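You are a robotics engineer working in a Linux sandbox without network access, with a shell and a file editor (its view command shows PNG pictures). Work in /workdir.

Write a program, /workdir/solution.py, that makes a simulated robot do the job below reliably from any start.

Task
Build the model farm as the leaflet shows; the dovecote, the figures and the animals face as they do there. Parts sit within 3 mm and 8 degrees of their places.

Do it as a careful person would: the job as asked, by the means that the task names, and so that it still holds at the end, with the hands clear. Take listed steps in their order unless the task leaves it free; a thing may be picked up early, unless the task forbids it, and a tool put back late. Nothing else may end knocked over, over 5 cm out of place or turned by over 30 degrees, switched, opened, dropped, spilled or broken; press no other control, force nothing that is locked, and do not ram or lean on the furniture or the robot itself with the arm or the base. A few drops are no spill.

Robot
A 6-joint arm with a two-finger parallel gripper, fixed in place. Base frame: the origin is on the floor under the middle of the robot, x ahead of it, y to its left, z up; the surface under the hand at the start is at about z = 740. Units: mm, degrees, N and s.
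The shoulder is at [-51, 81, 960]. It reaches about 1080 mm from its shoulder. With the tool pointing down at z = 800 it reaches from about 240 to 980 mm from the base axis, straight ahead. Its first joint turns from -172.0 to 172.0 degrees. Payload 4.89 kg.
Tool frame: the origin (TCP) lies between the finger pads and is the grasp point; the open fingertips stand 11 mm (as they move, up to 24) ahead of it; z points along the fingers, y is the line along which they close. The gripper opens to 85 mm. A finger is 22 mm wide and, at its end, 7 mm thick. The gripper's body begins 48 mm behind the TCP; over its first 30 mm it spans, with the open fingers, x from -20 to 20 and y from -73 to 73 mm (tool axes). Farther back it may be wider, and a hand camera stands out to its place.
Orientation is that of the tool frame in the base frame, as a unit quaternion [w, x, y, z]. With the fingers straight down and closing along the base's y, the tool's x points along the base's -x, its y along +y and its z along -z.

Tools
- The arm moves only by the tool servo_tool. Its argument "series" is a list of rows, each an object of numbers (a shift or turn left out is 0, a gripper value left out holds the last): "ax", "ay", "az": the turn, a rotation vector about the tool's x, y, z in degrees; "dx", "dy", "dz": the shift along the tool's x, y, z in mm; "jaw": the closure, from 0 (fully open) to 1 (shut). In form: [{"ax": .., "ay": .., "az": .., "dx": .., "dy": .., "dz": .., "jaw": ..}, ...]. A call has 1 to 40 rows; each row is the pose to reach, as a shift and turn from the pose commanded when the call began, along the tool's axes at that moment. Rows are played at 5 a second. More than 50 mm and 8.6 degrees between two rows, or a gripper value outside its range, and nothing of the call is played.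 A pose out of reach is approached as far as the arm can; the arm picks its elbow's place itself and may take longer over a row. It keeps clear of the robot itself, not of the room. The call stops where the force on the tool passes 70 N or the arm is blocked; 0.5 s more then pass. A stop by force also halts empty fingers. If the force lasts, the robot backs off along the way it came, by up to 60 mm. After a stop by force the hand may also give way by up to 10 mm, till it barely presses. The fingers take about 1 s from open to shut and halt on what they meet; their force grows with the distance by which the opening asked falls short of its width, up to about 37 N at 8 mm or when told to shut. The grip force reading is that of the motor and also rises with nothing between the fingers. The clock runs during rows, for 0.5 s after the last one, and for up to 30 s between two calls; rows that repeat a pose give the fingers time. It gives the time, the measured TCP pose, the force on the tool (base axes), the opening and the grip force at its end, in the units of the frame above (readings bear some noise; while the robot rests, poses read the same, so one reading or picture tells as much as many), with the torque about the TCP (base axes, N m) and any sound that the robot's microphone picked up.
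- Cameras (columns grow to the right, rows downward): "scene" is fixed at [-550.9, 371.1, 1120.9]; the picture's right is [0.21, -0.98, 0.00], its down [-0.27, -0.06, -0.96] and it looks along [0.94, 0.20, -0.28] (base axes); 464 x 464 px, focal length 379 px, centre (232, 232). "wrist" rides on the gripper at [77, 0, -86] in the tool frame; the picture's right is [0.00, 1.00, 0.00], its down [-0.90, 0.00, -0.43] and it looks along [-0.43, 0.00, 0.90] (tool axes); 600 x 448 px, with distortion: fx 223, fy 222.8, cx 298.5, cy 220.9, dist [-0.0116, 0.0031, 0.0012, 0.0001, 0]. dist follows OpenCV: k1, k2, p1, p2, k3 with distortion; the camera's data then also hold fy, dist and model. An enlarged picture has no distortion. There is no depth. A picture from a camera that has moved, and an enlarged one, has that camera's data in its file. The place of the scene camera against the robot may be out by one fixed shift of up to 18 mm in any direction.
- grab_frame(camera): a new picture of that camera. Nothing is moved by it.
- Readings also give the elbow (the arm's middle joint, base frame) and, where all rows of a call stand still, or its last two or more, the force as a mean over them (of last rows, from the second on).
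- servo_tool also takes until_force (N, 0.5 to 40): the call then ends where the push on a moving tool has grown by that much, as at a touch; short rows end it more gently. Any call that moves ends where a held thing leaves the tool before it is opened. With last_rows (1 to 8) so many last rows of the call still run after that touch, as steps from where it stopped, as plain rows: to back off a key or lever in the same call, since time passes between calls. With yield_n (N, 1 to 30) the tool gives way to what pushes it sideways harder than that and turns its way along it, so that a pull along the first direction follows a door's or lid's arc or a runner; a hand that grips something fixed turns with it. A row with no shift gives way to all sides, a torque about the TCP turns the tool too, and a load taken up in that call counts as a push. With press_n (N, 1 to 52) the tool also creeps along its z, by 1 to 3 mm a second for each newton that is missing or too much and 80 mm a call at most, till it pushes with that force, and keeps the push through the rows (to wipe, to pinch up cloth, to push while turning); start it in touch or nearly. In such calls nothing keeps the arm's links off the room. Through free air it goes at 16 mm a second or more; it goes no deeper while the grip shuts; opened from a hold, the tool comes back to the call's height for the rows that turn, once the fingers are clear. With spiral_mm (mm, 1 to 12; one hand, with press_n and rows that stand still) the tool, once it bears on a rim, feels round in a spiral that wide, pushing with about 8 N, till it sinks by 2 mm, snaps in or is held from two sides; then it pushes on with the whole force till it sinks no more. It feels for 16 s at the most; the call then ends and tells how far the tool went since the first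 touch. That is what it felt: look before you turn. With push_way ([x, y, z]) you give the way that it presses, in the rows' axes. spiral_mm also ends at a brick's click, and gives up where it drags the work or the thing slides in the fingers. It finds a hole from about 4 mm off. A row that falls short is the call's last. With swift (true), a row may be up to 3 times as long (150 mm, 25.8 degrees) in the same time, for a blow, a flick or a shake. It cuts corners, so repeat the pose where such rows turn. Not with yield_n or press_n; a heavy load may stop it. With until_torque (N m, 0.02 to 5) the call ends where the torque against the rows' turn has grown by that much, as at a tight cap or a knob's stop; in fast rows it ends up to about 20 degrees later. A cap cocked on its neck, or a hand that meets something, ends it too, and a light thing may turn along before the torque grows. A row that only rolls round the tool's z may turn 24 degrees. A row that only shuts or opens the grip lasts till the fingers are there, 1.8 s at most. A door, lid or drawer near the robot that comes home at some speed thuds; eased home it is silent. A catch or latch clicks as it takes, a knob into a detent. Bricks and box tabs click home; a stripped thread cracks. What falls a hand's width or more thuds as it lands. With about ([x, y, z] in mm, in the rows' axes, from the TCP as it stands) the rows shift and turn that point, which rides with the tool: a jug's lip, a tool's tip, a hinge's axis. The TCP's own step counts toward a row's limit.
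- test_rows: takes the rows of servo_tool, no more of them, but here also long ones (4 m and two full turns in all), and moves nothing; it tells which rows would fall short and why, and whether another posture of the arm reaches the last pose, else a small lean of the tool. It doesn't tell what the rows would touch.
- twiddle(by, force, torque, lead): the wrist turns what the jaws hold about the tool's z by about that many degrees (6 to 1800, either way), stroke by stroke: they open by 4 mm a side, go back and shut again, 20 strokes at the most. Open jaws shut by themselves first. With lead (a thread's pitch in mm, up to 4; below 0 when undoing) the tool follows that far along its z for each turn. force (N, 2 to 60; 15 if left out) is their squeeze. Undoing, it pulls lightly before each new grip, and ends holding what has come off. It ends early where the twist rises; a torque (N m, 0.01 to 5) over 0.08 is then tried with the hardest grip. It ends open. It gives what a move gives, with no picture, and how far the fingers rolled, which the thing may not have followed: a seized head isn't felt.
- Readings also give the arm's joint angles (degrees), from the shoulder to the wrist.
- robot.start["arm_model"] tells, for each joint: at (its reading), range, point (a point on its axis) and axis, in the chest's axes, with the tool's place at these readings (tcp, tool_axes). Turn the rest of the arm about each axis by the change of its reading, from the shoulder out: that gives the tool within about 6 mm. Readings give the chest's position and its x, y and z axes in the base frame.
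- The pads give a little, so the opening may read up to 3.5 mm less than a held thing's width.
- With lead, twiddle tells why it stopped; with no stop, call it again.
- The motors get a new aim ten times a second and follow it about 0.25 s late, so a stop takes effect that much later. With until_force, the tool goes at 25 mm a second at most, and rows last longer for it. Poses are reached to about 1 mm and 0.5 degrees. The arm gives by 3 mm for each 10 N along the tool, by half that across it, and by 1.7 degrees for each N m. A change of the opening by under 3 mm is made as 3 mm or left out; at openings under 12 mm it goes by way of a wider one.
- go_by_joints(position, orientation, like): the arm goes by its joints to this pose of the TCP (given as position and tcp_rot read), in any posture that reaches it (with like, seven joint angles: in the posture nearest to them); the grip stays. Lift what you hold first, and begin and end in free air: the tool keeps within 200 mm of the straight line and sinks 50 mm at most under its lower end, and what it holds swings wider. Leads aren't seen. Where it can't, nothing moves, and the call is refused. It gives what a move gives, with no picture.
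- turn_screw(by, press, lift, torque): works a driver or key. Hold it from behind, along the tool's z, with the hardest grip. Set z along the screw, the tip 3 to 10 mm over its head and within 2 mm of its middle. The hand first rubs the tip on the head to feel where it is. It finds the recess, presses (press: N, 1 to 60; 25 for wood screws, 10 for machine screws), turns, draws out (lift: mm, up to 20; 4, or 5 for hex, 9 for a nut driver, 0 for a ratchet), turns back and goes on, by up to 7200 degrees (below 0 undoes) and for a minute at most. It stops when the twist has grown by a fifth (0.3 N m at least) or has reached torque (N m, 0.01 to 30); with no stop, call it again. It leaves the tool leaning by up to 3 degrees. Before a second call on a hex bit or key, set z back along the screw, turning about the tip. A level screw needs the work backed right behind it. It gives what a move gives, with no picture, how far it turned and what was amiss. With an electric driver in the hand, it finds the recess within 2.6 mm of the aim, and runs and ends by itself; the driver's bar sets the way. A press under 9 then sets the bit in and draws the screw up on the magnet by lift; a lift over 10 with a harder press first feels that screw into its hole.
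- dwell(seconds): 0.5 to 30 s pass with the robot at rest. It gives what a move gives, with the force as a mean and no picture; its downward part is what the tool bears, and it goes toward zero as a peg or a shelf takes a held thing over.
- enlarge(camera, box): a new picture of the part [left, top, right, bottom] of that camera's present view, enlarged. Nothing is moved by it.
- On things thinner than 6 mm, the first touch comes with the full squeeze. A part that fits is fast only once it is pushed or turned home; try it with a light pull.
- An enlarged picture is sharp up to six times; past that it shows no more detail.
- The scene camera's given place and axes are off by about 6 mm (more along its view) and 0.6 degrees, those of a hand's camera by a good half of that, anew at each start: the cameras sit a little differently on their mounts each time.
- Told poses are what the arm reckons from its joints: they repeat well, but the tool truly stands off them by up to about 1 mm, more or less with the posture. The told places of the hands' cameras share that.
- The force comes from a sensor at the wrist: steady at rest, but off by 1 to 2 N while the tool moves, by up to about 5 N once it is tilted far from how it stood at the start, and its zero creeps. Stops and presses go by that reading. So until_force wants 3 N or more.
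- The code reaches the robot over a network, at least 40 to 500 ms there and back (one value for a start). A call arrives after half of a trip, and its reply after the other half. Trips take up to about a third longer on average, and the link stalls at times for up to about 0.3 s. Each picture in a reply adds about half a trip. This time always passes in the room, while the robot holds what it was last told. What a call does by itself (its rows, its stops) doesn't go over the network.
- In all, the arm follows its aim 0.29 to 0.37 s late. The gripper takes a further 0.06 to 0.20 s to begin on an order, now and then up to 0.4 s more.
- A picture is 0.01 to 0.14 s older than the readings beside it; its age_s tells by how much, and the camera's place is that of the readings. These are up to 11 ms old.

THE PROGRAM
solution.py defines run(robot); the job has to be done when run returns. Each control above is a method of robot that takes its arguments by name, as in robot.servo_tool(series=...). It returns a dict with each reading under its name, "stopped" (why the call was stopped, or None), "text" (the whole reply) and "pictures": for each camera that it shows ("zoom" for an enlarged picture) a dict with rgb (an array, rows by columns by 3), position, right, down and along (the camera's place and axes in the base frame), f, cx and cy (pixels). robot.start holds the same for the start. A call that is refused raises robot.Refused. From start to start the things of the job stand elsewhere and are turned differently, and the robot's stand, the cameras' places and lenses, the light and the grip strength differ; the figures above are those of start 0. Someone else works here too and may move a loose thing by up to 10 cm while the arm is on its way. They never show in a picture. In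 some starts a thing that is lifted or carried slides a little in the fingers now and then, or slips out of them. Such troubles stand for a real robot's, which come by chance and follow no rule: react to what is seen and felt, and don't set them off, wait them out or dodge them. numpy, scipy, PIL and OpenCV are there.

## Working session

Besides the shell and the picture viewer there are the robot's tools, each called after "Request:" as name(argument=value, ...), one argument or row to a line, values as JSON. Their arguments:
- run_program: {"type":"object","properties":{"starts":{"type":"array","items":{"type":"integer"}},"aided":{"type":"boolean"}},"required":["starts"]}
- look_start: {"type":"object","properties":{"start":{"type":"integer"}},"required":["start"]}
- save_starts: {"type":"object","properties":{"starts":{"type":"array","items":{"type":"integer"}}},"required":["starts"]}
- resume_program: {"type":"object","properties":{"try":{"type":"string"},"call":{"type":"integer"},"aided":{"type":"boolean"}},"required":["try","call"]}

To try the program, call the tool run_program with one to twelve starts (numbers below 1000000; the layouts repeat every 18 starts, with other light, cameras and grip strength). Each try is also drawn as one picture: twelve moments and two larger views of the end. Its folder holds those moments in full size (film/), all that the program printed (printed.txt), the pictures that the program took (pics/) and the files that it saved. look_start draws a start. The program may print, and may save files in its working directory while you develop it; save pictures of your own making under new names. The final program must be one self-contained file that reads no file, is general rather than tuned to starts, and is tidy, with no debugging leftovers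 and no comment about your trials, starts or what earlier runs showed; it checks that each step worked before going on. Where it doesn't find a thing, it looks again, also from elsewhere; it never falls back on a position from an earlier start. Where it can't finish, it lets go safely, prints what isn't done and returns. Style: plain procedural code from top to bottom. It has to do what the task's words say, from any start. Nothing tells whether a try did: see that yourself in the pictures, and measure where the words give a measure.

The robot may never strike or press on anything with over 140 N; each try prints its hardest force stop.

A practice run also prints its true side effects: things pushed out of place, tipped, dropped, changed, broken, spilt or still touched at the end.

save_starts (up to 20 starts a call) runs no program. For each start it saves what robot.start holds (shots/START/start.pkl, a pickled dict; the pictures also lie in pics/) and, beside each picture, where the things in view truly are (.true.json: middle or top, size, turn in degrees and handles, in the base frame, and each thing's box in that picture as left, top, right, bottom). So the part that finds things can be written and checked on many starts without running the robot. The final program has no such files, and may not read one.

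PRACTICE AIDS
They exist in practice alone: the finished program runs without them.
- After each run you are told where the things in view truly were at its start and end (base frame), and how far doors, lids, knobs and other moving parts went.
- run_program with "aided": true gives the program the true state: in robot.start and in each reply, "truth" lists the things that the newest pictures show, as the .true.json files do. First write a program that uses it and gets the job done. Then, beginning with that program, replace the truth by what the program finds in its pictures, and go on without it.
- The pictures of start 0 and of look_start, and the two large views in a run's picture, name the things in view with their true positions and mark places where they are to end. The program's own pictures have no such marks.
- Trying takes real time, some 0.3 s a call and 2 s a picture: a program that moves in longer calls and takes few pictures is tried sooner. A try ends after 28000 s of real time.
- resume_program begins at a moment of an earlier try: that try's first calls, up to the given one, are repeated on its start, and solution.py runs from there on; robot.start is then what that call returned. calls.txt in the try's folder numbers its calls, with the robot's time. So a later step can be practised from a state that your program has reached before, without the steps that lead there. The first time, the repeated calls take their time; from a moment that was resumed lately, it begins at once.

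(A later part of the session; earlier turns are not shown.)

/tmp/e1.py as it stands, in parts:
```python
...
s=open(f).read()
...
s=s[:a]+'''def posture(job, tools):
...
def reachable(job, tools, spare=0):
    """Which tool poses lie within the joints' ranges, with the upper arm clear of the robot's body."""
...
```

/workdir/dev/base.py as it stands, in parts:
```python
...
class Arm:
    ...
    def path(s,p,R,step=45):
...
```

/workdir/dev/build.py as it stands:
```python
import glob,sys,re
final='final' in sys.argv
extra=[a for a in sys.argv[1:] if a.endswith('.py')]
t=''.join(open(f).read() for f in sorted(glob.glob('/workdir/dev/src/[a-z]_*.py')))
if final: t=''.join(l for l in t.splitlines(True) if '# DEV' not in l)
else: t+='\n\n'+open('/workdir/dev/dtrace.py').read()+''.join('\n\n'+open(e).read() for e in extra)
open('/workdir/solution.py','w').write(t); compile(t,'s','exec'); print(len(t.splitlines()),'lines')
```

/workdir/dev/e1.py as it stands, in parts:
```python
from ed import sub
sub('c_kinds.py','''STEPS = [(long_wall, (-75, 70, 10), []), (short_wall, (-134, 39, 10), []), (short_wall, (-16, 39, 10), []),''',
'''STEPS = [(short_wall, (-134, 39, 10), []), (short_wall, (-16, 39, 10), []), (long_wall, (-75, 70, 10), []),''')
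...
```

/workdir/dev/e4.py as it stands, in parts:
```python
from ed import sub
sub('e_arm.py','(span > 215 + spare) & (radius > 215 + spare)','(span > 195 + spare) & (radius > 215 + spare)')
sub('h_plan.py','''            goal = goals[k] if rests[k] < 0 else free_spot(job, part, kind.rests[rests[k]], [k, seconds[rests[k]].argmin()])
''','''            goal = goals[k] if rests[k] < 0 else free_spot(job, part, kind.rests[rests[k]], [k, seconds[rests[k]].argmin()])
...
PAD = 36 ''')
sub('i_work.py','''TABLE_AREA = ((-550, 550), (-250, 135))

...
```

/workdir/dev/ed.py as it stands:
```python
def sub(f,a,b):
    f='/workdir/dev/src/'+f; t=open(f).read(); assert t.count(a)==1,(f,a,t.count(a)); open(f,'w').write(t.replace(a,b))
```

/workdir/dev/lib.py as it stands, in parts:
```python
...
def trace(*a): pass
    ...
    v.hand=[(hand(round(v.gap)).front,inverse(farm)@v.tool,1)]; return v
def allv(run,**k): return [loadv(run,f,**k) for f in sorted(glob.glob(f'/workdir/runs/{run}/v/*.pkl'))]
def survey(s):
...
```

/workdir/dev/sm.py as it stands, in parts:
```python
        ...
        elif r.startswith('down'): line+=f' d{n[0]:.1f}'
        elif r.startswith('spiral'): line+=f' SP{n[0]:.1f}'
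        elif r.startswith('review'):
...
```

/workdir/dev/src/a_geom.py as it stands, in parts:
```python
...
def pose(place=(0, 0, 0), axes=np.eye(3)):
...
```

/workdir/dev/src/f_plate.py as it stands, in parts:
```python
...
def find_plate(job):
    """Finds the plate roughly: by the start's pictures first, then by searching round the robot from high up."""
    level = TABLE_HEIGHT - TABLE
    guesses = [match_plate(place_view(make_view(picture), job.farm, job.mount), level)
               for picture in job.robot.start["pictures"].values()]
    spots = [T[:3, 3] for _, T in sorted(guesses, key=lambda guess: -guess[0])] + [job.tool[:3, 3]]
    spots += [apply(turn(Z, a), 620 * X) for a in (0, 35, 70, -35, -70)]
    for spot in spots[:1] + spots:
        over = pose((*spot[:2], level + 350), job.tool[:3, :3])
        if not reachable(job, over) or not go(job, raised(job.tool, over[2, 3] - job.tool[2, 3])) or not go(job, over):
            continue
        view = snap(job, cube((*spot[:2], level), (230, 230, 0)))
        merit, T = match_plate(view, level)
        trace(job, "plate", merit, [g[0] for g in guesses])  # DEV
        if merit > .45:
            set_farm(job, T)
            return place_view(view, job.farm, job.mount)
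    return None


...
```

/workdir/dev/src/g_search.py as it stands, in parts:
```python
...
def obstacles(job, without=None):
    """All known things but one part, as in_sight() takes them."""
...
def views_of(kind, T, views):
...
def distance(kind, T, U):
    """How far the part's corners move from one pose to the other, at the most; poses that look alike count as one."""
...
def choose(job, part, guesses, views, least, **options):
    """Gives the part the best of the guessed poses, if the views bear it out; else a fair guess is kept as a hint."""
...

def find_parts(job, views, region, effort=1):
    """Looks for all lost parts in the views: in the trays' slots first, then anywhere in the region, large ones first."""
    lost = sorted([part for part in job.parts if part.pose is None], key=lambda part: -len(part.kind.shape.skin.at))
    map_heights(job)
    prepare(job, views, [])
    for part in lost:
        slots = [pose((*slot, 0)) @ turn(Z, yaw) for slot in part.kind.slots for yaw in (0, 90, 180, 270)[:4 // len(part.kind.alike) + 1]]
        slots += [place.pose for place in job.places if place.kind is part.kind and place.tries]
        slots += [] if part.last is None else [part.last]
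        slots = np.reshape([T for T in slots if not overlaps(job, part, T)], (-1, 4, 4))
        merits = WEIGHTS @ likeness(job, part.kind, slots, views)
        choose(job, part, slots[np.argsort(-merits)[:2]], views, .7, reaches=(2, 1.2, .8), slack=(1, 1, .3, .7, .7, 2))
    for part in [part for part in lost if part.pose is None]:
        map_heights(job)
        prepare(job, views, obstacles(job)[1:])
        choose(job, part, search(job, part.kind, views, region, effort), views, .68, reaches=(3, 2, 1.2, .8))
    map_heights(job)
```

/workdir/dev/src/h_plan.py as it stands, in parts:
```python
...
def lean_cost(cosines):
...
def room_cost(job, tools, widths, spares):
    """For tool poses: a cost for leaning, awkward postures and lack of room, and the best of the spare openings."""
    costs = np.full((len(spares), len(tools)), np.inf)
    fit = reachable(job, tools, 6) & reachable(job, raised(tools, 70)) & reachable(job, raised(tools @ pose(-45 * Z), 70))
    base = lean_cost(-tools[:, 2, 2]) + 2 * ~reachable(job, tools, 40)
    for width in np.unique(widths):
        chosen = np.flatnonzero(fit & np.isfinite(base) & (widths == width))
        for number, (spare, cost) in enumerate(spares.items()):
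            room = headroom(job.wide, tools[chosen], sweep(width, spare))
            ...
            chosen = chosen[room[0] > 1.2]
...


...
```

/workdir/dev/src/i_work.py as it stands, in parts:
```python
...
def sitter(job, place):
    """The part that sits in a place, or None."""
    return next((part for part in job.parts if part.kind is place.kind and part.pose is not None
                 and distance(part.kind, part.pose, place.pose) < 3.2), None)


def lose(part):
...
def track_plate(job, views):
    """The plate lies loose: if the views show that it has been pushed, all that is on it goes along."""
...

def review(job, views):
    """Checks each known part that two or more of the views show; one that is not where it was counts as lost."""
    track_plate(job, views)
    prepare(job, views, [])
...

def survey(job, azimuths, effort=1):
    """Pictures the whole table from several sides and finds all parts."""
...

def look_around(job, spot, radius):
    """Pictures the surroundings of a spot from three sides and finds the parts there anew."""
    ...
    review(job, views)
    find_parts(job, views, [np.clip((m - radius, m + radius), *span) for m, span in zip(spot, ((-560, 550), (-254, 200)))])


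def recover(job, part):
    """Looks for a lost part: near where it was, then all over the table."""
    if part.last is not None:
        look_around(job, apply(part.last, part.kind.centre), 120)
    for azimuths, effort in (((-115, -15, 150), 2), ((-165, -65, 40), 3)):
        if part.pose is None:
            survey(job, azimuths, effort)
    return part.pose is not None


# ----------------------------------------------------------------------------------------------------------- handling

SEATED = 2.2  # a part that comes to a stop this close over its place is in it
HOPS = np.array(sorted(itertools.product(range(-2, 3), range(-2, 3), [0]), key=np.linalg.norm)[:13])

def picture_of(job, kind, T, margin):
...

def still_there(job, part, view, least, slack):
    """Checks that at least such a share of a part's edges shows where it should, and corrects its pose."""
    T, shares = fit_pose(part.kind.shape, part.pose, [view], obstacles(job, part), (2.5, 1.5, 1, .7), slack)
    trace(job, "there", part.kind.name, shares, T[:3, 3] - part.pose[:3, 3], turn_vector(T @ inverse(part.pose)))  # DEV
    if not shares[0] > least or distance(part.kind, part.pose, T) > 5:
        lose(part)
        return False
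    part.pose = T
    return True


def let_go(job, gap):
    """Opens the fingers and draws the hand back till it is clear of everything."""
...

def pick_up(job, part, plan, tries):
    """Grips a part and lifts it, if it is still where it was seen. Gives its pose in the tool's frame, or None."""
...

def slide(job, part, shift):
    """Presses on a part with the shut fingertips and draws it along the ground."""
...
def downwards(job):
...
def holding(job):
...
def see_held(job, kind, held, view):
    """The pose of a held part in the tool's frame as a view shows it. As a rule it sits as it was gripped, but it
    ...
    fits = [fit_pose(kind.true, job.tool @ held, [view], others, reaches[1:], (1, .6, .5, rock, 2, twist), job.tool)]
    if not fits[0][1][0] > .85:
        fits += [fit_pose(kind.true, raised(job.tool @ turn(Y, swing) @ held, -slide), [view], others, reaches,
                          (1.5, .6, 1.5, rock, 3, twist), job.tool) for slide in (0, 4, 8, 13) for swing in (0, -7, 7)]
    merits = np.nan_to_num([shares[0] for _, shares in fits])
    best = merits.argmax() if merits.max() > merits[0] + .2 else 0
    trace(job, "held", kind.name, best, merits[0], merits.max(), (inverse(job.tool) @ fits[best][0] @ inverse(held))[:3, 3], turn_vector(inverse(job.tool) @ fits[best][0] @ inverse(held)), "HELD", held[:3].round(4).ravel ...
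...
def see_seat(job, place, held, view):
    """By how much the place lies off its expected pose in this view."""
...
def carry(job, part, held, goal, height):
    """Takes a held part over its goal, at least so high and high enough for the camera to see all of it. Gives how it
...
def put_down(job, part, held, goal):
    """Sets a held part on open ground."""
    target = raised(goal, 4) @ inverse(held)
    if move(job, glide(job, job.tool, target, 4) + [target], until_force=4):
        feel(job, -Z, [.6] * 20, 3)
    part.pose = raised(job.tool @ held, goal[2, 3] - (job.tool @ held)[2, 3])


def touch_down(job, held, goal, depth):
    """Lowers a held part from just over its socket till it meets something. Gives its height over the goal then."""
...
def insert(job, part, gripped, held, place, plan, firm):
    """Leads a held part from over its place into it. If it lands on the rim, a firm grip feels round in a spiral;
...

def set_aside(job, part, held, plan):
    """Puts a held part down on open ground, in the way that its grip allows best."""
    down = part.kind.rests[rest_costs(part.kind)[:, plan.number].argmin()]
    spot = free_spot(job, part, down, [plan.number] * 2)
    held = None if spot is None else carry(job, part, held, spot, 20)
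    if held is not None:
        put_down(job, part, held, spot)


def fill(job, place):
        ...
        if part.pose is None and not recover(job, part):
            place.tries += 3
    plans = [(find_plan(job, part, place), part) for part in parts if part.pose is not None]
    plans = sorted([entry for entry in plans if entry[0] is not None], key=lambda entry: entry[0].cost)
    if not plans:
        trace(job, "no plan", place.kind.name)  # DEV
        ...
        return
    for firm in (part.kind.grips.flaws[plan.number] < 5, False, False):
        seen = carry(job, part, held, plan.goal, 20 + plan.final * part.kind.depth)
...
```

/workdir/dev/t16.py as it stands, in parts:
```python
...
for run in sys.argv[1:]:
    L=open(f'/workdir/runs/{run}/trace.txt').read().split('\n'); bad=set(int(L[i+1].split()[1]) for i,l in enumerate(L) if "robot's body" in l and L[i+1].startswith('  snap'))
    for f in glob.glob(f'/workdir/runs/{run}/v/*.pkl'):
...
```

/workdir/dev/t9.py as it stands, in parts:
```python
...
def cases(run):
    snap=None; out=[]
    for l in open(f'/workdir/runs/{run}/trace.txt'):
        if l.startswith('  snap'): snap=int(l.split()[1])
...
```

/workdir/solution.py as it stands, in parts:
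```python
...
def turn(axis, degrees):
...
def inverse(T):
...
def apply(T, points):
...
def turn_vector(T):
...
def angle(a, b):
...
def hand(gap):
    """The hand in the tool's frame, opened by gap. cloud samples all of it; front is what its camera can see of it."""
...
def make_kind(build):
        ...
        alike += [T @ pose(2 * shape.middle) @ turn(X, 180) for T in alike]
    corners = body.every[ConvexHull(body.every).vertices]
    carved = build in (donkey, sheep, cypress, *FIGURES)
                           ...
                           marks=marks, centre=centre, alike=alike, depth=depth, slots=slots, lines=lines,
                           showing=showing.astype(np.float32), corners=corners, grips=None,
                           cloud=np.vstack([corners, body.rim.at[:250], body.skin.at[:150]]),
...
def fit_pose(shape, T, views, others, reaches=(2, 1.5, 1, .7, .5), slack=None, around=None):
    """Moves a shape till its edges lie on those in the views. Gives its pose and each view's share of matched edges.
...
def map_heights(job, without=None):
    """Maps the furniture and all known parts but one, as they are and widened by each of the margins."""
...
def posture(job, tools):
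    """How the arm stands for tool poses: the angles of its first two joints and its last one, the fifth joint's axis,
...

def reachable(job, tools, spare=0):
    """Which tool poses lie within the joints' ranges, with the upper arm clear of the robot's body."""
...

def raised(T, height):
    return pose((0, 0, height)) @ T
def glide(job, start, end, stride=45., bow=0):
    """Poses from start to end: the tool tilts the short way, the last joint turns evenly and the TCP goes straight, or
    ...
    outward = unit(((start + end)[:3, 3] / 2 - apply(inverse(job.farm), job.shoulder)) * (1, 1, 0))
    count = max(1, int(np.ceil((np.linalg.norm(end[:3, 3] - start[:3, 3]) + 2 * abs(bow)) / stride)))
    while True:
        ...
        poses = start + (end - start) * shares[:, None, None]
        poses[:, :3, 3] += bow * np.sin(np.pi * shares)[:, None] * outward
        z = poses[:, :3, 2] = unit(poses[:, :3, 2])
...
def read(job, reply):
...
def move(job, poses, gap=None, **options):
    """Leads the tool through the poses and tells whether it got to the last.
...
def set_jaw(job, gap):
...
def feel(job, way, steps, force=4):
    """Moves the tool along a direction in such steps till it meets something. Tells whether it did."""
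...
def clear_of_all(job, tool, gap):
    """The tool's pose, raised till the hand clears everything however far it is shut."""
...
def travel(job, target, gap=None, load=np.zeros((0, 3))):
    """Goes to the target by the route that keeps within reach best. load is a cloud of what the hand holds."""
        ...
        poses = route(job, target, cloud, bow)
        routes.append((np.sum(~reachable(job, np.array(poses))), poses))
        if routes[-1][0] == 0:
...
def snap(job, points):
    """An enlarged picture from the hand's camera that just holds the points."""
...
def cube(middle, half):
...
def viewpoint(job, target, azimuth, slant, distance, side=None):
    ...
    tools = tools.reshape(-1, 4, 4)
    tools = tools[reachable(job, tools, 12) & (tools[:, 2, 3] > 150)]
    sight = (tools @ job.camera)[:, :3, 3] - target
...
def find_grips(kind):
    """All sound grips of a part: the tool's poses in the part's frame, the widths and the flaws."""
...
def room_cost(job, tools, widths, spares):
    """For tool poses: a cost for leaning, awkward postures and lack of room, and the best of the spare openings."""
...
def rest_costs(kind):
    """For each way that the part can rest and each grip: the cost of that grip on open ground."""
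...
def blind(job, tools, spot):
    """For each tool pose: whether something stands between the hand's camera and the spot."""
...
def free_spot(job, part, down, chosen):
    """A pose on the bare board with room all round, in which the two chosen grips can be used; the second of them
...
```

```bash
cd /workdir/dev; grep -A1 "routes" ../runs/022_start18{09,10}/trace.txt | cut -c22-230 | grep -v "^$" | head -40; grep -c "out of reach" ../runs/022*/trace.txt; grep -A16 "slide \[" ../runs/022_start1809/trace.txt | cut -c1-250
```

```text
/trace.txt:[681s real 969 cpu 51] routes [5, 0]
/trace.txt-  mv t=684.5 at [ 185.08 -247.48  218.99] err [-0.05 -0.63 -1.12] [-0.13  0.02 -0.19] F [-0.3  -0.45  0.78] gap 0.0 34.0   
/trace.txt:[690s real 981 cpu 51] routes [3, 2, 3, 3, 3, 3]
/trace.txt-  mv t=693.8 at [ -70.64 -349.49  252.69] err [ 0.09  0.43 -0.8 ] [ 0.01 -0.06 -0.09] F [-0.9  -0.54  0.3 ] gap 0.0 34.2   
/trace.txt:[38s real 48 cpu 6] routes [2, 1, 2, 1, 2, 1]
/trace.txt-  mv t=41.4 at [  -6.77 -183.91  273.03] err [-0.09 -0.18 -0.4 ] [-0.23  0.06  0.09] F [-0.69 -1.39 -1.07] gap 85.3 0.1   
/trace.txt:[41s real 51 cpu 6] routes [6, 5, 8, 4, 11, 3]
/trace.txt-  mv t=43.2 at [ -62.08 -138.83  271.03] err [273.2   74.01  17.51] [-5.62 -3.37 28.23] F [-0.57  0.14 -1.2 ] gap 85.3 0.0   ["out of reach, approached as far as the arm can: row 3 (row 3: the arm w
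/trace.txt:[43s real 56 cpu 6] routes [2, 1, 5, 2, 8, 2]
/trace.txt-  mv t=46.4 at [ -61.8  -138.97  271.03] err [ 273.48 -111.13   17.51] [-5.7  -3.44 28.35] F [-0.64 -0.21 -1.3 ] gap 85.3 0.1   ["out of reach, approached as far as the arm can: row 1 (row 1: the ar
/trace.txt:[46s real 60 cpu 6] routes [2, 2, 5, 1, 9, 3]
/trace.txt-  mv t=49.6 at [ -61.8  -138.97  271.03] err [ 553.48 -111.13   17.51] [-5.7  -3.44 28.35] F [-0.49 -0.21 -1.  ] gap 85.3 0.0   ["out of reach, approached as far as the arm can: row 1 (row 1: the ar
/trace.txt:[50s real 65 cpu 6] routes [4, 3, 8, 2, 12, 3]
/trace.txt-  mv t=53.0 at [ -61.8  -138.97  271.03] err [553.48  73.87  17.51] [-5.7  -3.44 28.35] F [-0.71 -0.14 -1.3 ] gap 85.3 0.0   ["out of reach, approached as far as the arm can: row 1 (row 1: the arm w
/trace.txt:[53s real 70 cpu 7] routes [3, 2, 6, 1, 9, 2]
/trace.txt-  mv t=56.2 at [ -61.8  -138.97  271.03] err [206.57  33.67  -0.43] [ -0.35 -13.86 -12.3 ] F [-0.57 -0.   -1.2 ] gap 85.3 0.2   ["out of reach, approached as far as the arm can: row 1 (row 1: the ar
/trace.txt:[56s real 73 cpu 7] routes [1, 2, 5, 1, 8, 1]
/trace.txt-  mv t=59.4 at [ -61.8  -138.97  271.03] err [ 162.7  -111.49   17.5 ] [  6.98  -3.48 -33.26] F [-0.57 -0.14 -1.3 ] gap 85.3 0.0   ["out of reach, approached as far as the arm can: row 1 (row 1: the
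/trace.txt:[59s real 77 cpu 7] routes [1, 1, 1, 1, 1, 1]
/trace.txt-  mv t=64.1 at [ 55.29 -27.51 253.23] err [-0.21 -0.03 -0.3 ] [-0.16 -0.06  0.07] F [-1.34  0.35 -1.13] gap 85.3 0.0   
/trace.txt:[885s real 1281 cpu 86] routes [3, 0]
/trace.txt-  mv t=893.5 at [-151.73  -70.7   220.23] err [-0.2   1.04  0.62] [ 0.11  0.08 -0.13] F [-0.74 -0.91 -0.62] gap 25.2 0.1   
/trace.txt:[920s real 1320 cpu 90] routes [15, 14, 22, 8, 32, 4]
/trace.txt-  mv t=926.4 at [-326.64 -265.71  241.83] err [ 0.37 -0.73 -0.82] [0.22 0.27 0.14] F [ 0.3  -1.19 -0.79] gap 25.2 0.1   
/trace.txt:[1099s real 1549 cpu 107] routes [15, 14, 22, 8, 29, 4]
/trace.txt-  mv t=1105.3 at [-326.5  -264.58  243.03] err [0.51 0.4  0.38] [-0.03  0.29  0.11] F [-0.13 -1.08  0.12] gap 25.2 0.0   
../runs/022_start1804/trace.txt:0
../runs/022_start1806/trace.txt:0
../runs/022_start1807/trace.txt:0
../runs/022_start1808/trace.txt:0
../runs/022_start1809/trace.txt:0
../runs/022_start1810/trace.txt:6
[659s real 948 cpu 51] slide [ -0. -10.   0.]
  mv t=666.6 at [ -16.53 -226.15   48.39] err [-0.61  0.33 -0.71] [-0.11  0.04  0.15] F [-0.69 -0.36 -0.37] gap 0.0 34.7   
  mv t=668.7 at [ -16.53 -226.43   28.39] err [-0.61  0.05 -0.71] [-0.11  0.04  0.15] F [-0.51 -0.24  0.69] gap 0.0 34.3 {'until_force': 4}  
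  mv t=671.2 at [ -16.31 -226.08   23.69] err [-0.25  0.39  4.57] [-0.08  0.03  0.11] F [-0.85 -0.42  0.2 ] gap 0.0 34.0 {'until_force': 3} stopped in row 9: the force on the tool changed by as much as was asked; the commanded pose now lies on the ro
  mv t=673.7 at [ -15.6  -235.55   23.79] err [0.71 0.53 0.1 ] [-0.15 -0.06 -0.  ] F [-0.35  1.34  3.4 ] gap 0.0 32.9 {'press_n': 5, 'push_way': [-0.0008, -0.0018, 1.0]}  
  mv t=675.9 at [ -15.74 -236.12   72.79] err [-0.14 -0.57 -1.  ] [0.15 0.06 0.  ] F [-0.58 -0.79 -0.16] gap 0.0 34.7   
  mv t=680.6 at [-216.91 -247.88  219.09] err [ 0.42 -0.51 -1.07] [ 0.08 -0.07 -0.12] F [-0.82 -1.53  0.04] gap 0.0 34.4   
  snap 302
[681s real 969 cpu 51] routes [5, 0]
  mv t=684.5 at [ 185.08 -247.48  218.99] err [-0.05 -0.63 -1.12] [-0.13  0.02 -0.19] F [-0.3  -0.45  0.78] gap 0.0 34.0   
  snap 304
  mv t=690.1 at [-99.03 -96.5  258.09] err [-0.24 -0.43 -0.66] [0.04 0.11 0.  ] F [-0.71 -0.88  0.12] gap 0.0 34.4   
  snap 306
[690s real 981 cpu 51] routes [3, 2, 3, 3, 3, 3]
  mv t=693.8 at [ -70.64 -349.49  252.69] err [ 0.09  0.43 -0.8 ] [ 0.01 -0.06 -0.09] F [-0.9  -0.54  0.3 ] gap 0.0 34.2   
  snap 308
[694s real 986 cpu 51] plate [0.65 0.73 0.15 0.89] [0.24 1.18 0.01] 0.22
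```

```bash
cd /workdir/dev; cat > t23.py <<'E'
from lib import *
job=SimpleNamespace(farm=np.eye(4),shoulder=np.array([60,0,960.]))
G=[];B=[]
for run in sorted(glob.glob('/workdir/runs/0*_start*')):
    if int(run.split('/')[-1][:3])<13 or not os.path.exists(run+'/trace.txt'): continue
    L=open(f'{run}/trace.txt').read().split('\n'); bad=set(int(L[i+1].split()[1]) for i,l in enumerate(L) if "robot's body" in l and L[i+1].startswith('  snap'))
    for f in glob.glob(f'{run}/v/*.pkl'):
        a=posture(job,pickle.load(open(f,'rb'))['tool']); (B if int(f[-8:-4]) in bad else G).append((a.swing,a.tilt,a.radius,a.span))
pickle.dump((G,B),open('/tmp/gb.pkl','wb'))
im=np.full((500,900,3),255,np.uint8); P=lambda a:(int(a[0]*4+350),int(250-a[1]*4))
for x in range(-80,140,20): cv2.line(im,P((x,-60)),P((x,60)),(220,220,220)); cv2.putText(im,str(x),P((x,-58)),0,.4,0)
for y in range(-60,61,10): cv2.line(im,P((-90,y)),P((140,y)),(220,220,220)); cv2.putText(im,str(y),P((-86,y)),0,.4,0)
for a in G: cv2.circle(im,P(a),1,(0,150,0),-1)
for a in B: cv2.circle(im,P(a),3,(0,0,255),-1)
cv2.imwrite('m1.png',im); print(np.unique(np.round(B),axis=0))
for n in range(14,40):
    f=f'/workdir/runs/022_start1810/v/{n:04d}.pkl'
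    if os.path.exists(f): a=posture(job,pickle.load(open(f,'rb'))['tool']); print(n,np.round([a.swing,a.tilt,a.radius,a.span,a.roll]))
E
sed -i '1i import os' t23.py; python t23.py; grep -m1 "out of reach" ../runs/022_start1810/trace.txt | cut -c100-500; python -c "
import pickle;d=pickle.load(open('/workdir/shots/10/start.pkl','rb'));print(d['chest position'],d['arm_model']['point'][0])"
```

```text
[[ 27. -42. 243. 285.]
 [ 27. -42. 244. 285.]
 [ 27. -41. 245. 286.]
 [ 27. -41. 246. 286.]
 [ 27. -41. 246. 287.]
 [ 27. -41. 248. 290.]
 [ 29. -33. 283. 305.]
 [ 29. -32. 285. 306.]
 [ 32. -25. 321. 336.]
 [ 34. -22. 336. 338.]
 [ 37. -20. 343. 337.]
 [ 37. -20. 343. 339.]
 [ 37. -20. 344. 339.]
 [ 38. -20. 325. 298.]
 [ 50. -17. 357. 332.]
 [ 52. -16. 364. 345.]
 [ 62. -16. 357. 326.]
 [ 68. -16. 351. 317.]
 [ 69. -16. 348. 311.]
 [ 71. -15. 373. 363.]
 [ 72. -15. 373. 360.]
 [ 72. -15. 374. 361.]
 [ 98.  -7. 414. 375.]
 [ 98.  -7. 415. 376.]
 [ 98.  -7. 416. 377.]
 [ 99.  -6. 414. 371.]
 [ 99.  -6. 415. 372.]
 [ 99.  -6. 416. 372.]
 [ 99.  -6. 416. 373.]
 [102.  -6. 418. 373.]
 [102.  -5. 419. 374.]
 [102.  -5. 420. 374.]
 [102.  -5. 421. 376.]
 [102.  -5. 422. 376.]
 [102.  -5. 422. 377.]
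 [102.  -5. 423. 378.]
 [102.  -5. 423. 379.]
 [102.  -5. 424. 379.]
 [103.  -5. 423. 377.]
 [103.  -5. 424. 378.]
 [103.  -5. 424. 379.]
 [103.  -5. 425. 380.]
 [109.  -3. 393. 321.]
 [109.  -2. 393. 321.]
 [110.  -2. 392. 319.]
 [110.  -2. 393. 319.]
 [110.  -2. 394. 321.]
 [110.  -2. 396. 323.]
 [111.  -2. 394. 319.]
 [111.  -2. 394. 320.]
 [111.  -2. 395. 320.]
 [111.  -1. 395. 320.]
 [111.  -1. 396. 321.]
 [111.  -1. 396. 322.]
 [111.  -1. 397. 323.]]
14 [ 36.  15. 585. 536. -39.]
16 [-19. -26. 314. 319. -93.]
18 [  4.   1. 475. 440. -70.]
20 [ 38.  -4. 442. 413. -37.]
22 [ 17. -36. 269. 309. -17.]
24 [ 32. -25. 321. 336. -15.]
26 [ 32. -25. 321. 336. -15.]
28 [ 32. -25. 321. 336. -15.]
30 [ 32. -25. 321. 336. -15.]
32 [ 32. -25. 321. 336. -15.]
34 [ 32. -25. 321. 336. -15.]
36 [ 16.  -5. 441. 417.   2.]
38 [ -5. -38. 262. 302. -19.]
.14 -1.2 ] gap 85.3 0.0   ["out of reach, approached as far as the arm can: row 3 (row 3: the arm would meet the robot's body; short by 25.0 mm and 4.0 degrees)"]
[-0.1, 0.0, 960.0] [60.0, 0.0, 0.0]
```

View /workdir/dev/m1.png

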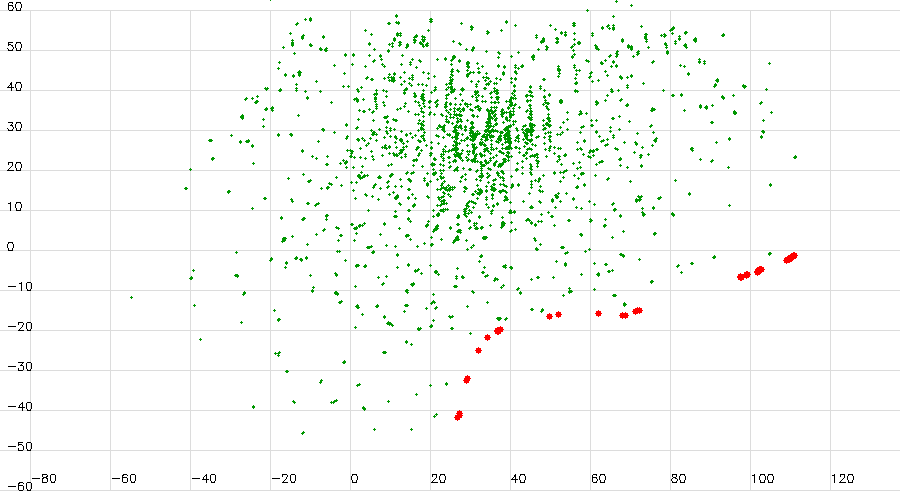

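```bash
cd /workdir/dev; cat > /tmp/e3.py <<'E'
import sys; sys.path.insert(0,'/workdir/dev')
from ed import sub
def between(f,a,b,new):
    f='/workdir/dev/src/'+f; s=open(f).read(); i=s.index(a); j=s.index(b,i) if b else len(s); open(f,'w').write(s[:i]+new+s[j:])
between('e_arm.py','def reachable(','def raised(','''def leeway(job, tools):
    """About how far each tool pose lies within the arm's reach: the joints' ranges bound it, and the robot's body."""
    arm = posture(job, tools)
    body = np.interp(arm.swing, (16, 24, 30, 36, 50, 72, 110), (-90, -38, -24, -17, -13, -12, 2))
    return np.min([812 - arm.span, arm.span - 195, arm.radius - 215, 2 * (173 - np.abs(arm.roll)), 6 * (arm.tilt - body)], 0)


''')
sub('e_arm.py',"+ 2 * abs(bow)) / stride","+ 4 * abs(bow)) / stride")
sub('e_arm.py',"bow * np.sin(np.pi * shares)[:, None] * outward","bow * (1 - np.abs(2 * shares - 1) ** 3)[:, None] * outward")
sub('e_arm.py',"routes.append((np.sum(~reachable(job, np.array(poses))), poses))","routes.append((np.sum(np.minimum(leeway(job, np.array(poses)), 0) ** 2), poses))")
sub('e_arm.py',"tools = tools[reachable(job, tools, 12) & (tools[:, 2, 3] > 150)]","tools = tools[(leeway(job, tools) > 12) & (posture(job, tools).tilt > -14) & (tools[:, 2, 3] > 150)]")
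sub('f_plate.py',"if not reachable(job, over) or","if leeway(job, over) < 0 or")
sub('h_plan.py',"""    fit = reachable(job, tools, 6) & reachable(job, raised(tools, 70)) & reachable(job, raised(tools @ pose(-45 * Z), 70))
    base = lean_cost(-tools[:, 2, 2]) + 2 * ~reachable(job, tools, 40)
""","""    fit = leeway(job, np.array([tools, raised(tools, 70), raised(tools @ pose(-45 * Z), 70)])).min(0) > 3
    base = lean_cost(-tools[:, 2, 2]) + 2 * (leeway(job, tools) < 40)
""")
sub('i_work.py','''    return next((part for part in job.parts if part.kind is place.kind and part.pose is not None
                 and distance(part.kind, part.pose, place.pose) < 3.2), None)
''','''    play = 10 if place.kind.build is canopy else 3.2
    return next((part for part in job.parts if part.kind is place.kind and part.pose is not None
                 and distance(part.kind, part.pose, place.pose) < play), None)
''')
E
python /tmp/e3.py; grep -n "reachable" src/*.py
```

```text
(no output)
```

```bash
cd /workdir/dev; cat > t24.py <<'E'
import pickle,glob,sys,re,numpy as np
for run,name in (('022_start1806','dovecote roof'),('022_start1809','dovecote loft')):
    last=None; t={}
    for l in open(f'/workdir/runs/{run}/trace.txt'):
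        m=re.match(r'  mv t=([\d.]+)',l)
        if m: now=m[1]
        if l.startswith('  snap'): t[int(l.split()[1])]=now if 'now' in dir() else 0
    prev=None
    for f in sorted(glob.glob(f'/workdir/runs/{run}/v/*.pkl')):
        d=pickle.load(open(f,'rb')); x=[x for x in d['truth'] or [] if x['name']==name]
        if x:
            k=tuple(x[0]['centre'])
            if last is None or np.linalg.norm(np.subtract(k,last))>3: print(run,'last seen',prev,'now',f[-8:-4],t[int(f[-8:-4])],k,x[0]['yaw'])
            last=k; prev=t[int(f[-8:-4])]
E
python t24.py
```

```text
022_start1806 last seen None now 0003 8.2 (619.0, 159.0, 775.0) -45.0
022_start1806 last seen 929.5 now 0375 940.2 (602.0, 216.0, 775.0) -48.0
022_start1806 last seen 963.7 now 0391 978.6 (614.0, 442.0, 907.0) -45.0
022_start1806 last seen 978.6 now 0393 981.7 (614.0, 441.0, 890.0) -45.0
022_start1806 last seen 981.7 now 0398 993.1 (614.0, 441.0, 879.0) -45.0
022_start1809 last seen None now 0003 7.8 (527.0, 187.0, 777.0) -45.0
022_start1809 last seen 939.5 now 0413 947.2 (516.0, 242.0, 777.0) -43.0
022_start1809 last seen 966.3 now 0429 979.0 (579.0, 411.0, 868.0) -45.0
022_start1809 last seen 979.0 now 0431 981.5 (580.0, 411.0, 850.0) -45.0
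022_start1809 last seen 981.5 now 0436 991.6 (580.0, 411.0, 839.0) -45.0
```

```bash
cd /workdir/dev; cat > /tmp/e4.py <<'E'
import sys; sys.path.insert(0,'/workdir/dev')
from ed import sub
def between(f,a,b,new):
    f='/workdir/dev/src/'+f; s=open(f).read(); i=s.index(a); j=s.index(b,i) if b else len(s); open(f,'w').write(s[:i]+new+s[j:])
sub('c_kinds.py',"    corners = body.every[","    play = [turn(X, lean) for lean in ((0, -3.5, 3.5, -7, 7) if build is canopy else (0,))]  # loose in its holes\n    corners = body.every[")
sub('c_kinds.py',"corners=corners, grips=None,","corners=corners, play=play, grips=None,")
sub('g_search.py','''def find_parts(job, views, region, effort=1):
    """Looks for all lost parts in the views: in the trays' slots first, then anywhere in the region, large ones first."""''',
'''def find_parts(job, views, region, effort=1, least=.7):
    """Looks for all lost parts in the views, large ones first: in their slots and places and where they were last,
    if they have at least such a merit there, then anywhere in the region."""''')
sub('g_search.py',"slots += [place.pose for place in job.places if place.kind is part.kind and place.tries]",
"slots += [place.pose @ T for place in job.places if place.kind is part.kind and place.tries for T in part.kind.play]")
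sub('g_search.py',"choose(job, part, slots[np.argsort(-merits)[:2]], views, .7,","choose(job, part, slots[np.argsort(-merits)[:3]], views, least,")
between('i_work.py','def review(','def survey(','''def refit(job, part, views, reaches, slack):
    """Fits a part's pose anew. Gives the share of its edges that were matched, the pose and how many views showed it."""
    fits = [fit_pose(part.kind.shape, part.pose @ T, views, obstacles(job, part), reaches, slack) for T in part.kind.play]
    seen = [shares[np.isfinite(shares)] for _, shares in fits]
    best = np.argmax([shares.sum() / max(len(shares), 1) + .04 * (k == 0) for k, shares in enumerate(seen)])
    return seen[best].sum() / max(len(seen[best]), 1), fits[best][0], len(seen[best])


def review(job, views):
    """Checks each known part that two or more of the views show; one that is not where it was counts as lost."""
    track_plate(job, views)
    for part in [part for part in job.parts if part.pose is not None]:
        share, T, count = refit(job, part, views_of(part.kind, part.pose, views), (1.5, 1, .8), (1, 1, .3, .7, .7, 2))
        if count > 1:  # DEV
            trace(job, "review", part.kind.name, float(share), distance(part.kind, part.pose, T))  # DEV
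        if count > 1 and (share < .45 or distance(part.kind, part.pose, T) > 3):
            lose(part)


''')
sub('i_work.py',"def look_around(job, spot, radius):","def look_around(job, spot, radius, least=.7):")
sub('i_work.py',"""    find_parts(job, views, [np.clip((m - radius, m + radius), *span) for m, span in zip(spot, ((-560, 550), (-254, 200)))])""",
"""    region = [np.clip((middle - radius, middle + radius), *span) for middle, span in zip(spot, ((-560, 550), (-254, 200)))]
    find_parts(job, views, region, 1, least)""")
between('i_work.py','def recover(','# ----','''def recover(job, part):
    """Looks for a lost part: near where it was, then all over the table, then where it was again with less rigour."""
    if part.last is not None:
        look_around(job, apply(part.last, part.kind.centre), 120)
    for azimuths, effort in (((-115, -15, 150), 2), ((-165, -65, 40), 3)):
        if part.pose is None:
            survey(job, azimuths, effort)
    if part.pose is None and part.last is not None:
        look_around(job, apply(part.last, part.kind.centre), 60, .45)
    return part.pose is not None


''')
sub('i_work.py',"SEATED = 2.2  # a part that comes to a stop this close over its place is in it\n","")
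between('i_work.py','def still_there(','def let_go(','''def still_there(job, part, view, least, slack):
    """Checks that at least such a share of a part's edges shows where it should, and corrects its pose."""
    share, T, _ = refit(job, part, [view], (2.5, 1.5, 1, .7), slack)
    trace(job, "there", part.kind.name, share, T[:3, 3] - part.pose[:3, 3], turn_vector(T @ inverse(part.pose)))  # DEV
    if share < least or np.linalg.norm(apply(T, part.kind.centre) - apply(part.pose, part.kind.centre)) > 6:
        lose(part)
        return False
    part.pose = T
    return True


''')
between('i_work.py','def pick_up(','def slide(','''def hover(job, tool, gap):
    """Travels to a pose a little way back from this one, with the fingers so far open. Tells whether it got there."""
    map_heights(job)
    return travel(job, clear_of_all(job, tool @ pose(-45 * Z), gap), gap)


def grasp(job, tool):
    """Goes in to a pose and shuts the fingers there, unless they meet something on the way."""
    back, near = tool @ pose(-45 * Z), tool @ pose(-4 * Z)
    there = (move(job, glide(job, job.tool, back, 5) + glide(job, back, near, 5) + [near], until_force=5)
             and move(job, glide(job, job.tool, tool, 1) + [tool] * 2, until_force=5))
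    if there:
        set_jaw(job, 0)
    return there


def pick_up(job, part, plan, tries):
    """Grips a part and lifts it, if it is still where it was seen. Gives its pose in the tool's frame, or None."""
    gap = min(plan.width + plan.spare, 85)
    if not hover(job, part.pose @ plan.grip, gap):
        part.failed.append(plan.grip)
        return None
    view = picture_of(job, part.kind, part.pose, 12)
    if not still_there(job, part, view, max(.35, .68 - .08 * tries), (1.5, 1.5, .1, .1, .1, 2)):
        return None
    tool = part.pose @ plan.grip
    there = grasp(job, tool)
    trace(job, "gripped", part.kind.name, there, plan.width, job.gap)  # DEV
    if not there or not -6 < job.gap - plan.width < 3.5 or job.gap < 2:
        part.failed.append(plan.grip)
        let_go(job, gap)
        lose(part)
        return None
    off = inverse(job.tool) @ tool
    held = pose(off[:3, 3] * (1, 0, 1)) @ turn(Y, turn_vector(off)[1]) @ inverse(plan.grip)
    job.hold = job.gap
    lose(part)
    map_heights(job)
    move(job, [raised(job.tool, height) for height in (2, 5, 9, 14, 20, 20)])
    return held


''')
sub('i_work.py',"""    if not fits[0][1][0] > .85:
        fits += [fit_pose(kind.true, raised(job.tool @ turn(Y, swing) @ held, -slide), [view], others, reaches,
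                          (1.5, .6, 1.5, rock, 3, twist), job.tool) for slide in (0, 4, 8, 13) for swing in (0, -7, 7)]
""","""    if fits[0][1][0] < .8:
        fits += [fit_pose(kind.true, job.tool @ pose(slid * Z) @ turn(Y, swing) @ held, [view], others, reaches,
                          (1.5, .6, 1.5, rock, 3, twist), job.tool) for slid in (0, 4, 8) for swing in (0, -7, 7)]
""")
sub('i_work.py',"best = merits.argmax() if merits.max() > merits[0] + .2 else 0","best = merits.argmax() if merits.max() > max(merits[0] + .2, .7) else 0")
between('i_work.py','def touch_down(','def set_aside(','''def height_over(job, held, goal):
    return (job.tool @ held - goal)[2, 3]


def touch_down(job, held, goal, depth):
    """Brings a held part over its goal and lowers it till it meets something, slowly at the socket's rim and floor."""
    seat, height = goal @ inverse(held), height_over(job, held, goal)
    over = raised(seat, height)
    move(job, glide(job, job.tool, over, 2)[:-1] + [over] * 2)
    heights = np.r_[height:depth + 2.5:-1.3, depth + 2.5:depth - 2:-.6, depth - 2.5:1.5:-1, 1.5:-5:-.6]
    if move(job, [raised(seat, level) for level in heights[heights < height]], until_force=4):
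        feel(job, -Z, [.8] * 15)
    trace(job, "down", height_over(job, held, goal))  # DEV


def lift_off(job, height):
    move(job, [raised(job.aim, rise) for rise in np.linspace(1, height, 4)])


def insert(job, part, gripped, held, place, plan, attempt):
    """Leads a held part from over its place into it. Tells whether it went in.

    gripped and held are the part's poses in the hand as it was felt and as it was seen. The first attempt goes
    straight in; in the second a firm grip feels round in a spiral; any other tries spot after spot.
    """
    kind, depth, goal = part.kind, part.kind.depth, plan.goal
    firm = kind.grips.flaws[plan.number] < 5
    over = raised(goal, depth + 9) @ inverse(held)
    move(job, glide(job, job.tool, over, 4) + [over] * 2, until_force=4)
    if not blind(job, job.tool[None], goal[:3, 3] + (depth + 9) * Z)[0] and holding(job):
        view = picture_of(job, kind, job.tool @ held, 26)
        held = see_held(job, kind, held, view)
        goal = see_seat(job, place, held, view) @ goal
    for number, shift in enumerate(HOPS[:1 if attempt <= firm else None]):
        if number:
            lift_off(job, depth + 4.5 - min(height_over(job, held, goal), depth))
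        if holding(job):
            touch_down(job, held, pose(shift @ job.farm[:3, :3]) @ goal, depth)
        left = height_over(job, held, goal)
        if holding(job) and 1.5 < left < (np.inf if firm and attempt < 2 else depth - 4):
            spiral = {"spiral_mm": 2.5} if attempt == 1 and left > depth - 4 else {}
            move(job, [job.aim] * 5, press_n=8, push_way=downwards(job), **spiral)
            trace(job, "spiral" if spiral else "press", height_over(job, held, goal))  # DEV
        if holding(job) and max(height_over(job, held, goal), height_over(job, gripped, goal)) < depth / 2 - .5:
            return True
    return False


def gauge(job, held, plan, depth):
    """Touches the rim beside a socket with the held part, to feel how far this has slid out of the fingers. Gives its
    pose in the hand."""
    lift_off(job, depth + 5)
    goals = np.array([pose(apply(turn(Z, heading), 4.5 * X)) @ plan.goal for heading in (45, 135, 225, 315)])
    costs = room_cost(job, raised(goals, depth) @ inverse(held), np.full(4, plan.width), {0: 0})[0]
    touch_down(job, held, goals[costs.argmin()], depth + max(0, height_over(job, held, plan.goal) - 2 * depth - 5))
    early = height_over(job, held, plan.goal) - depth
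    trace(job, "gauge", early)  # DEV
    return pose(Z * early / -job.tool[2, 2]) @ held if early > 1.2 else held


def set_in(job, part, held, place, plan):
    """Carries a held part to its place and sets it in; if it will not go in, it is put down again. Tells whether it
    went in."""
    for attempt in range(4):
        seen = carry(job, part, held, plan.goal, 22 + part.kind.depth)
        if seen is None:
            return False
        if insert(job, part, held, seen, place, plan, attempt):
            part.pose = plan.goal
            return True
        if holding(job) and attempt < 3:
            held = gauge(job, held, plan, part.kind.depth)
    part.failed.append(plan.grip)
    set_aside(job, part, held, plan)
    return False


def check_place(job, part):
    """Looks whether the plate has moved and whether a part that was just let go of stands in its place."""
    view = snap(job, np.vstack([apply(part.pose, part.kind.corners), cube((*part.pose[:2, 3] * .6, 10), (110, 80, 10))]))
    track_plate(job, [view])
    return still_there(job, part, view, .42, (1, 1, .5, .5, .5, 2))


def straighten(job, part, place):
    """Stands the leaning canopy upright in its holes, by a pinch across its eaves."""
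    grips, lean = part.kind.grips, angle(part.pose[:3, 2], Z)
    map_heights(job, part)
    costs = room_cost(job, place.pose @ grips.tools, grips.widths, {16: 0})[0] + grips.flaws
    costs[np.abs(grips.tools[:, 1, 1]) < .99] = np.inf
    grip, gap = grips.tools[costs.argmin()], grips.widths[costs.argmin()] + 18
    trace(job, "note straighten", lean, costs.min())  # DEV
    if np.isfinite(costs).any() and hover(job, place.pose @ grip, gap):
        view = picture_of(job, part.kind, place.pose, 24)
        grasp(job, see_seat(job, place, inverse(job.tool) @ part.pose, view) @ place.pose @ grip)
        let_go(job, gap)
        part.pose = place.pose


''')
sub('i_work.py','''def set_aside(job, part, held, plan):
    """Puts a held part down on open ground, in the way that its grip allows best."""
    down = part.kind.rests[rest_costs(part.kind)[:, plan.number].argmin()]
    spot = free_spot(job, part, down, [plan.number] * 2)
    held = None if spot is None else carry(job, part, held, spot, 20)
    if held is not None:
        put_down(job, part, held, spot)
''','''def set_aside(job, part, held, plan):
    """Puts a held part down on open ground, in the way that its grip allows best."""
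    down = part.kind.rests[rest_costs(part.kind)[:, plan.number].argmin()]
    spot = free_spot(job, part, down, [plan.number] * 2)
    if spot is not None:
        put_down(job, part, held, spot)
''')
sub('i_work.py','''    """Sets a held part on open ground."""
    target = raised(goal, 4) @ inverse(held)
    if move(job, glide(job, job.tool, target, 4) + [target], until_force=4):
        feel(job, -Z, [.6] * 20, 3)
    part.pose = raised(job.tool @ held, goal[2, 3] - (job.tool @ held)[2, 3])
''','''    """Carries a held part to a pose on open ground and lowers it till it stands."""
    held = carry(job, part, held, goal, 22)
    if held is not None:
        target = raised(goal, 9) @ inverse(held)
        if move(job, glide(job, job.tool, target, 4) + [target], until_force=4):
            feel(job, -Z, [.7] * 28, 3)
        part.pose = raised(job.tool @ held, -height_over(job, held, goal))
''')
sub('i_work.py','''            place.tries += 3
    plans =''','''            place.tries += 3
    if sitter(job, place):
        return
    plans =''')
between('i_work.py','    for firm in (part.kind',None,'''    if plan.final:
        set_in(job, part, held, place, plan)
    else:
        put_down(job, part, held, plan.goal)
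    part.last = job.tool @ held
    let_go(job, plan.width + (6 if plan.final else 12))
    for again in (True, True, False):
        if not (part is sitter(job, place) and check_place(job, part) and again and part.kind.build is canopy
                and angle(part.pose[:3, 2], Z) > 3):
            break
        straighten(job, part, place)
''')
sub('i_work.py','''it is put down again. Tells whether it
    went in."""''','''it is put down again."""''')
sub('i_work.py','''        if seen is None:
            return False
        if insert(job, part, held, seen, place, plan, attempt):
            part.pose = plan.goal
            return True
''','''        if seen is None:
            return
        if insert(job, part, held, seen, place, plan, attempt):
            part.pose = plan.goal
            return
''')
sub('i_work.py','''    set_aside(job, part, held, plan)
    return False
''','''    set_aside(job, part, held, plan)
''')
sub('i_work.py',"grips, lean = part.kind.grips, angle(part.pose[:3, 2], Z)","grips = part.kind.grips")
sub('i_work.py','"note straighten", lean,','"note straighten", angle(part.pose[:3, 2], Z),')
E
python /tmp/e4.py; python build.py; python -m pyflakes ../solution.py 2>&1 | head; python - <<'E'
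import sys; sys.path.insert(0,'/workdir/dev')
from lib import *
k=make_kind(canopy); g=find_grips(k); m=np.abs(g.tools[:,1,1])>.99; 
for i in np.flatnonzero(m)[np.argsort(g.flaws[m])][:6]: print(g.widths[i],g.flaws[i].round(1),g.tools[i][:3,3],g.tools[i][:3,2])
print(np.unique(g.widths[m]))
E
```

```text
1904 lines
python3.13: No module named pyflakes
22 1.2 [ 1.3   0.   42.62] [-0.87  0.    0.5 ]
22 1.2 [ 1.3   0.   42.62] [-0.87  0.    0.5 ]
22 1.2 [-6.93  0.   47.38] [ 0.87  0.   -0.5 ]
22 1.2 [-6.93  0.   47.38] [ 0.87  0.   -0.5 ]
22 1.3 [ 9.03  0.   53.19] [-0.71  0.   -0.71]
22 1.3 [ 9.03  0.   53.19] [-0.71  0.   -0.71]
[ 4 22]
```

```bash
cd /workdir/dev; cat > /tmp/e5.py <<'E'
import sys; sys.path.insert(0,'/workdir/dev')
from ed import sub
def between(f,a,b,new):
    f='/workdir/dev/src/'+f; s=open(f).read(); i=s.index(a); j=s.index(b,i) if b else len(s); open(f,'w').write(s[:i]+new+s[j:])
sub('i_work.py',"costs[np.abs(grips.tools[:, 1, 1]) < .99] = np.inf","costs[(np.abs(grips.tools[:, 1, 1]) < .99) | (grips.widths < 20)] = np.inf")
sub('i_work.py',"depth + max(0, height_over(job, held, plan.goal) - 2 * depth - 5))","depth)")
sub('i_work.py','''        part.pose = place.pose
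''','''        part.pose = place.pose
        check_place(job, part)
''')
sub('i_work.py',"    return still_there(job, part, view, .42,","    still_there(job, part, view, .42,")
between('i_work.py','    for again in (True',None,'''    if part is sitter(job, place):
        check_place(job, part)
    for _ in range(2):
        if part.kind.build is canopy and part is sitter(job, place) and angle(part.pose[:3, 2], Z) > 3:
            straighten(job, part, place)
''')
E
python /tmp/e5.py; python build.py; sed -i "s/elif r.startswith('spiral'): line+=f' SP{n\[0\]:.1f}'/elif r.startswith(('spiral','press','gauge')): line+=f' {r[:2].upper()}{n[0]:.1f}'/" sm.py
cat > lint.py <<'E'
import ast,sys,builtins
src=open('/workdir/solution.py').read(); tree=ast.parse(src)
glob=set(dir(builtins))
for n in tree.body:
    for m in ([n] if isinstance(n,(ast.FunctionDef,ast.Import,ast.ImportFrom)) else ast.walk(n)):
        if isinstance(m,ast.FunctionDef): glob.add(m.name)
        if isinstance(m,(ast.Import,ast.ImportFrom)): glob|={(a.asname or a.name) for a in m.names}
        if isinstance(m,ast.Name) and isinstance(m.ctx,ast.Store): glob.add(m.id)
used=set()
for n in tree.body:
    names={m.id for m in ast.walk(n) if isinstance(m,ast.Name) and isinstance(m.ctx,ast.Load)}; used|=names
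    if isinstance(n,ast.FunctionDef):
        loc={m.id for m in ast.walk(n) if isinstance(m,ast.Name) and isinstance(m.ctx,ast.Store)}|{m.arg for m in ast.walk(n) if isinstance(m,ast.arg)}|{m.name for m in ast.walk(n) if isinstance(m,ast.FunctionDef) and m is not n}
        if names-loc-glob: print('UNDEFINED',n.name,names-loc-glob)
        if loc-names-{'_'}: print('unused local',n.name,loc-names-{'_'})
        sh=loc&{f.name for f in tree.body if isinstance(f,ast.FunctionDef)}
        if sh: print('shadows',n.name,sh)
print('unused',glob-used-set(dir(builtins)))
E
python lint.py
```

```text
1905 lines
shadows arch {'outline'}
shadows prism {'outline'}
shadows bulk {'build'}
shadows hand {'outline'}
shadows make_kind {'build'}
shadows make_parts {'build'}
shadows viewpoint {'distance'}
shadows look {'distance'}
unused {'run'}
```

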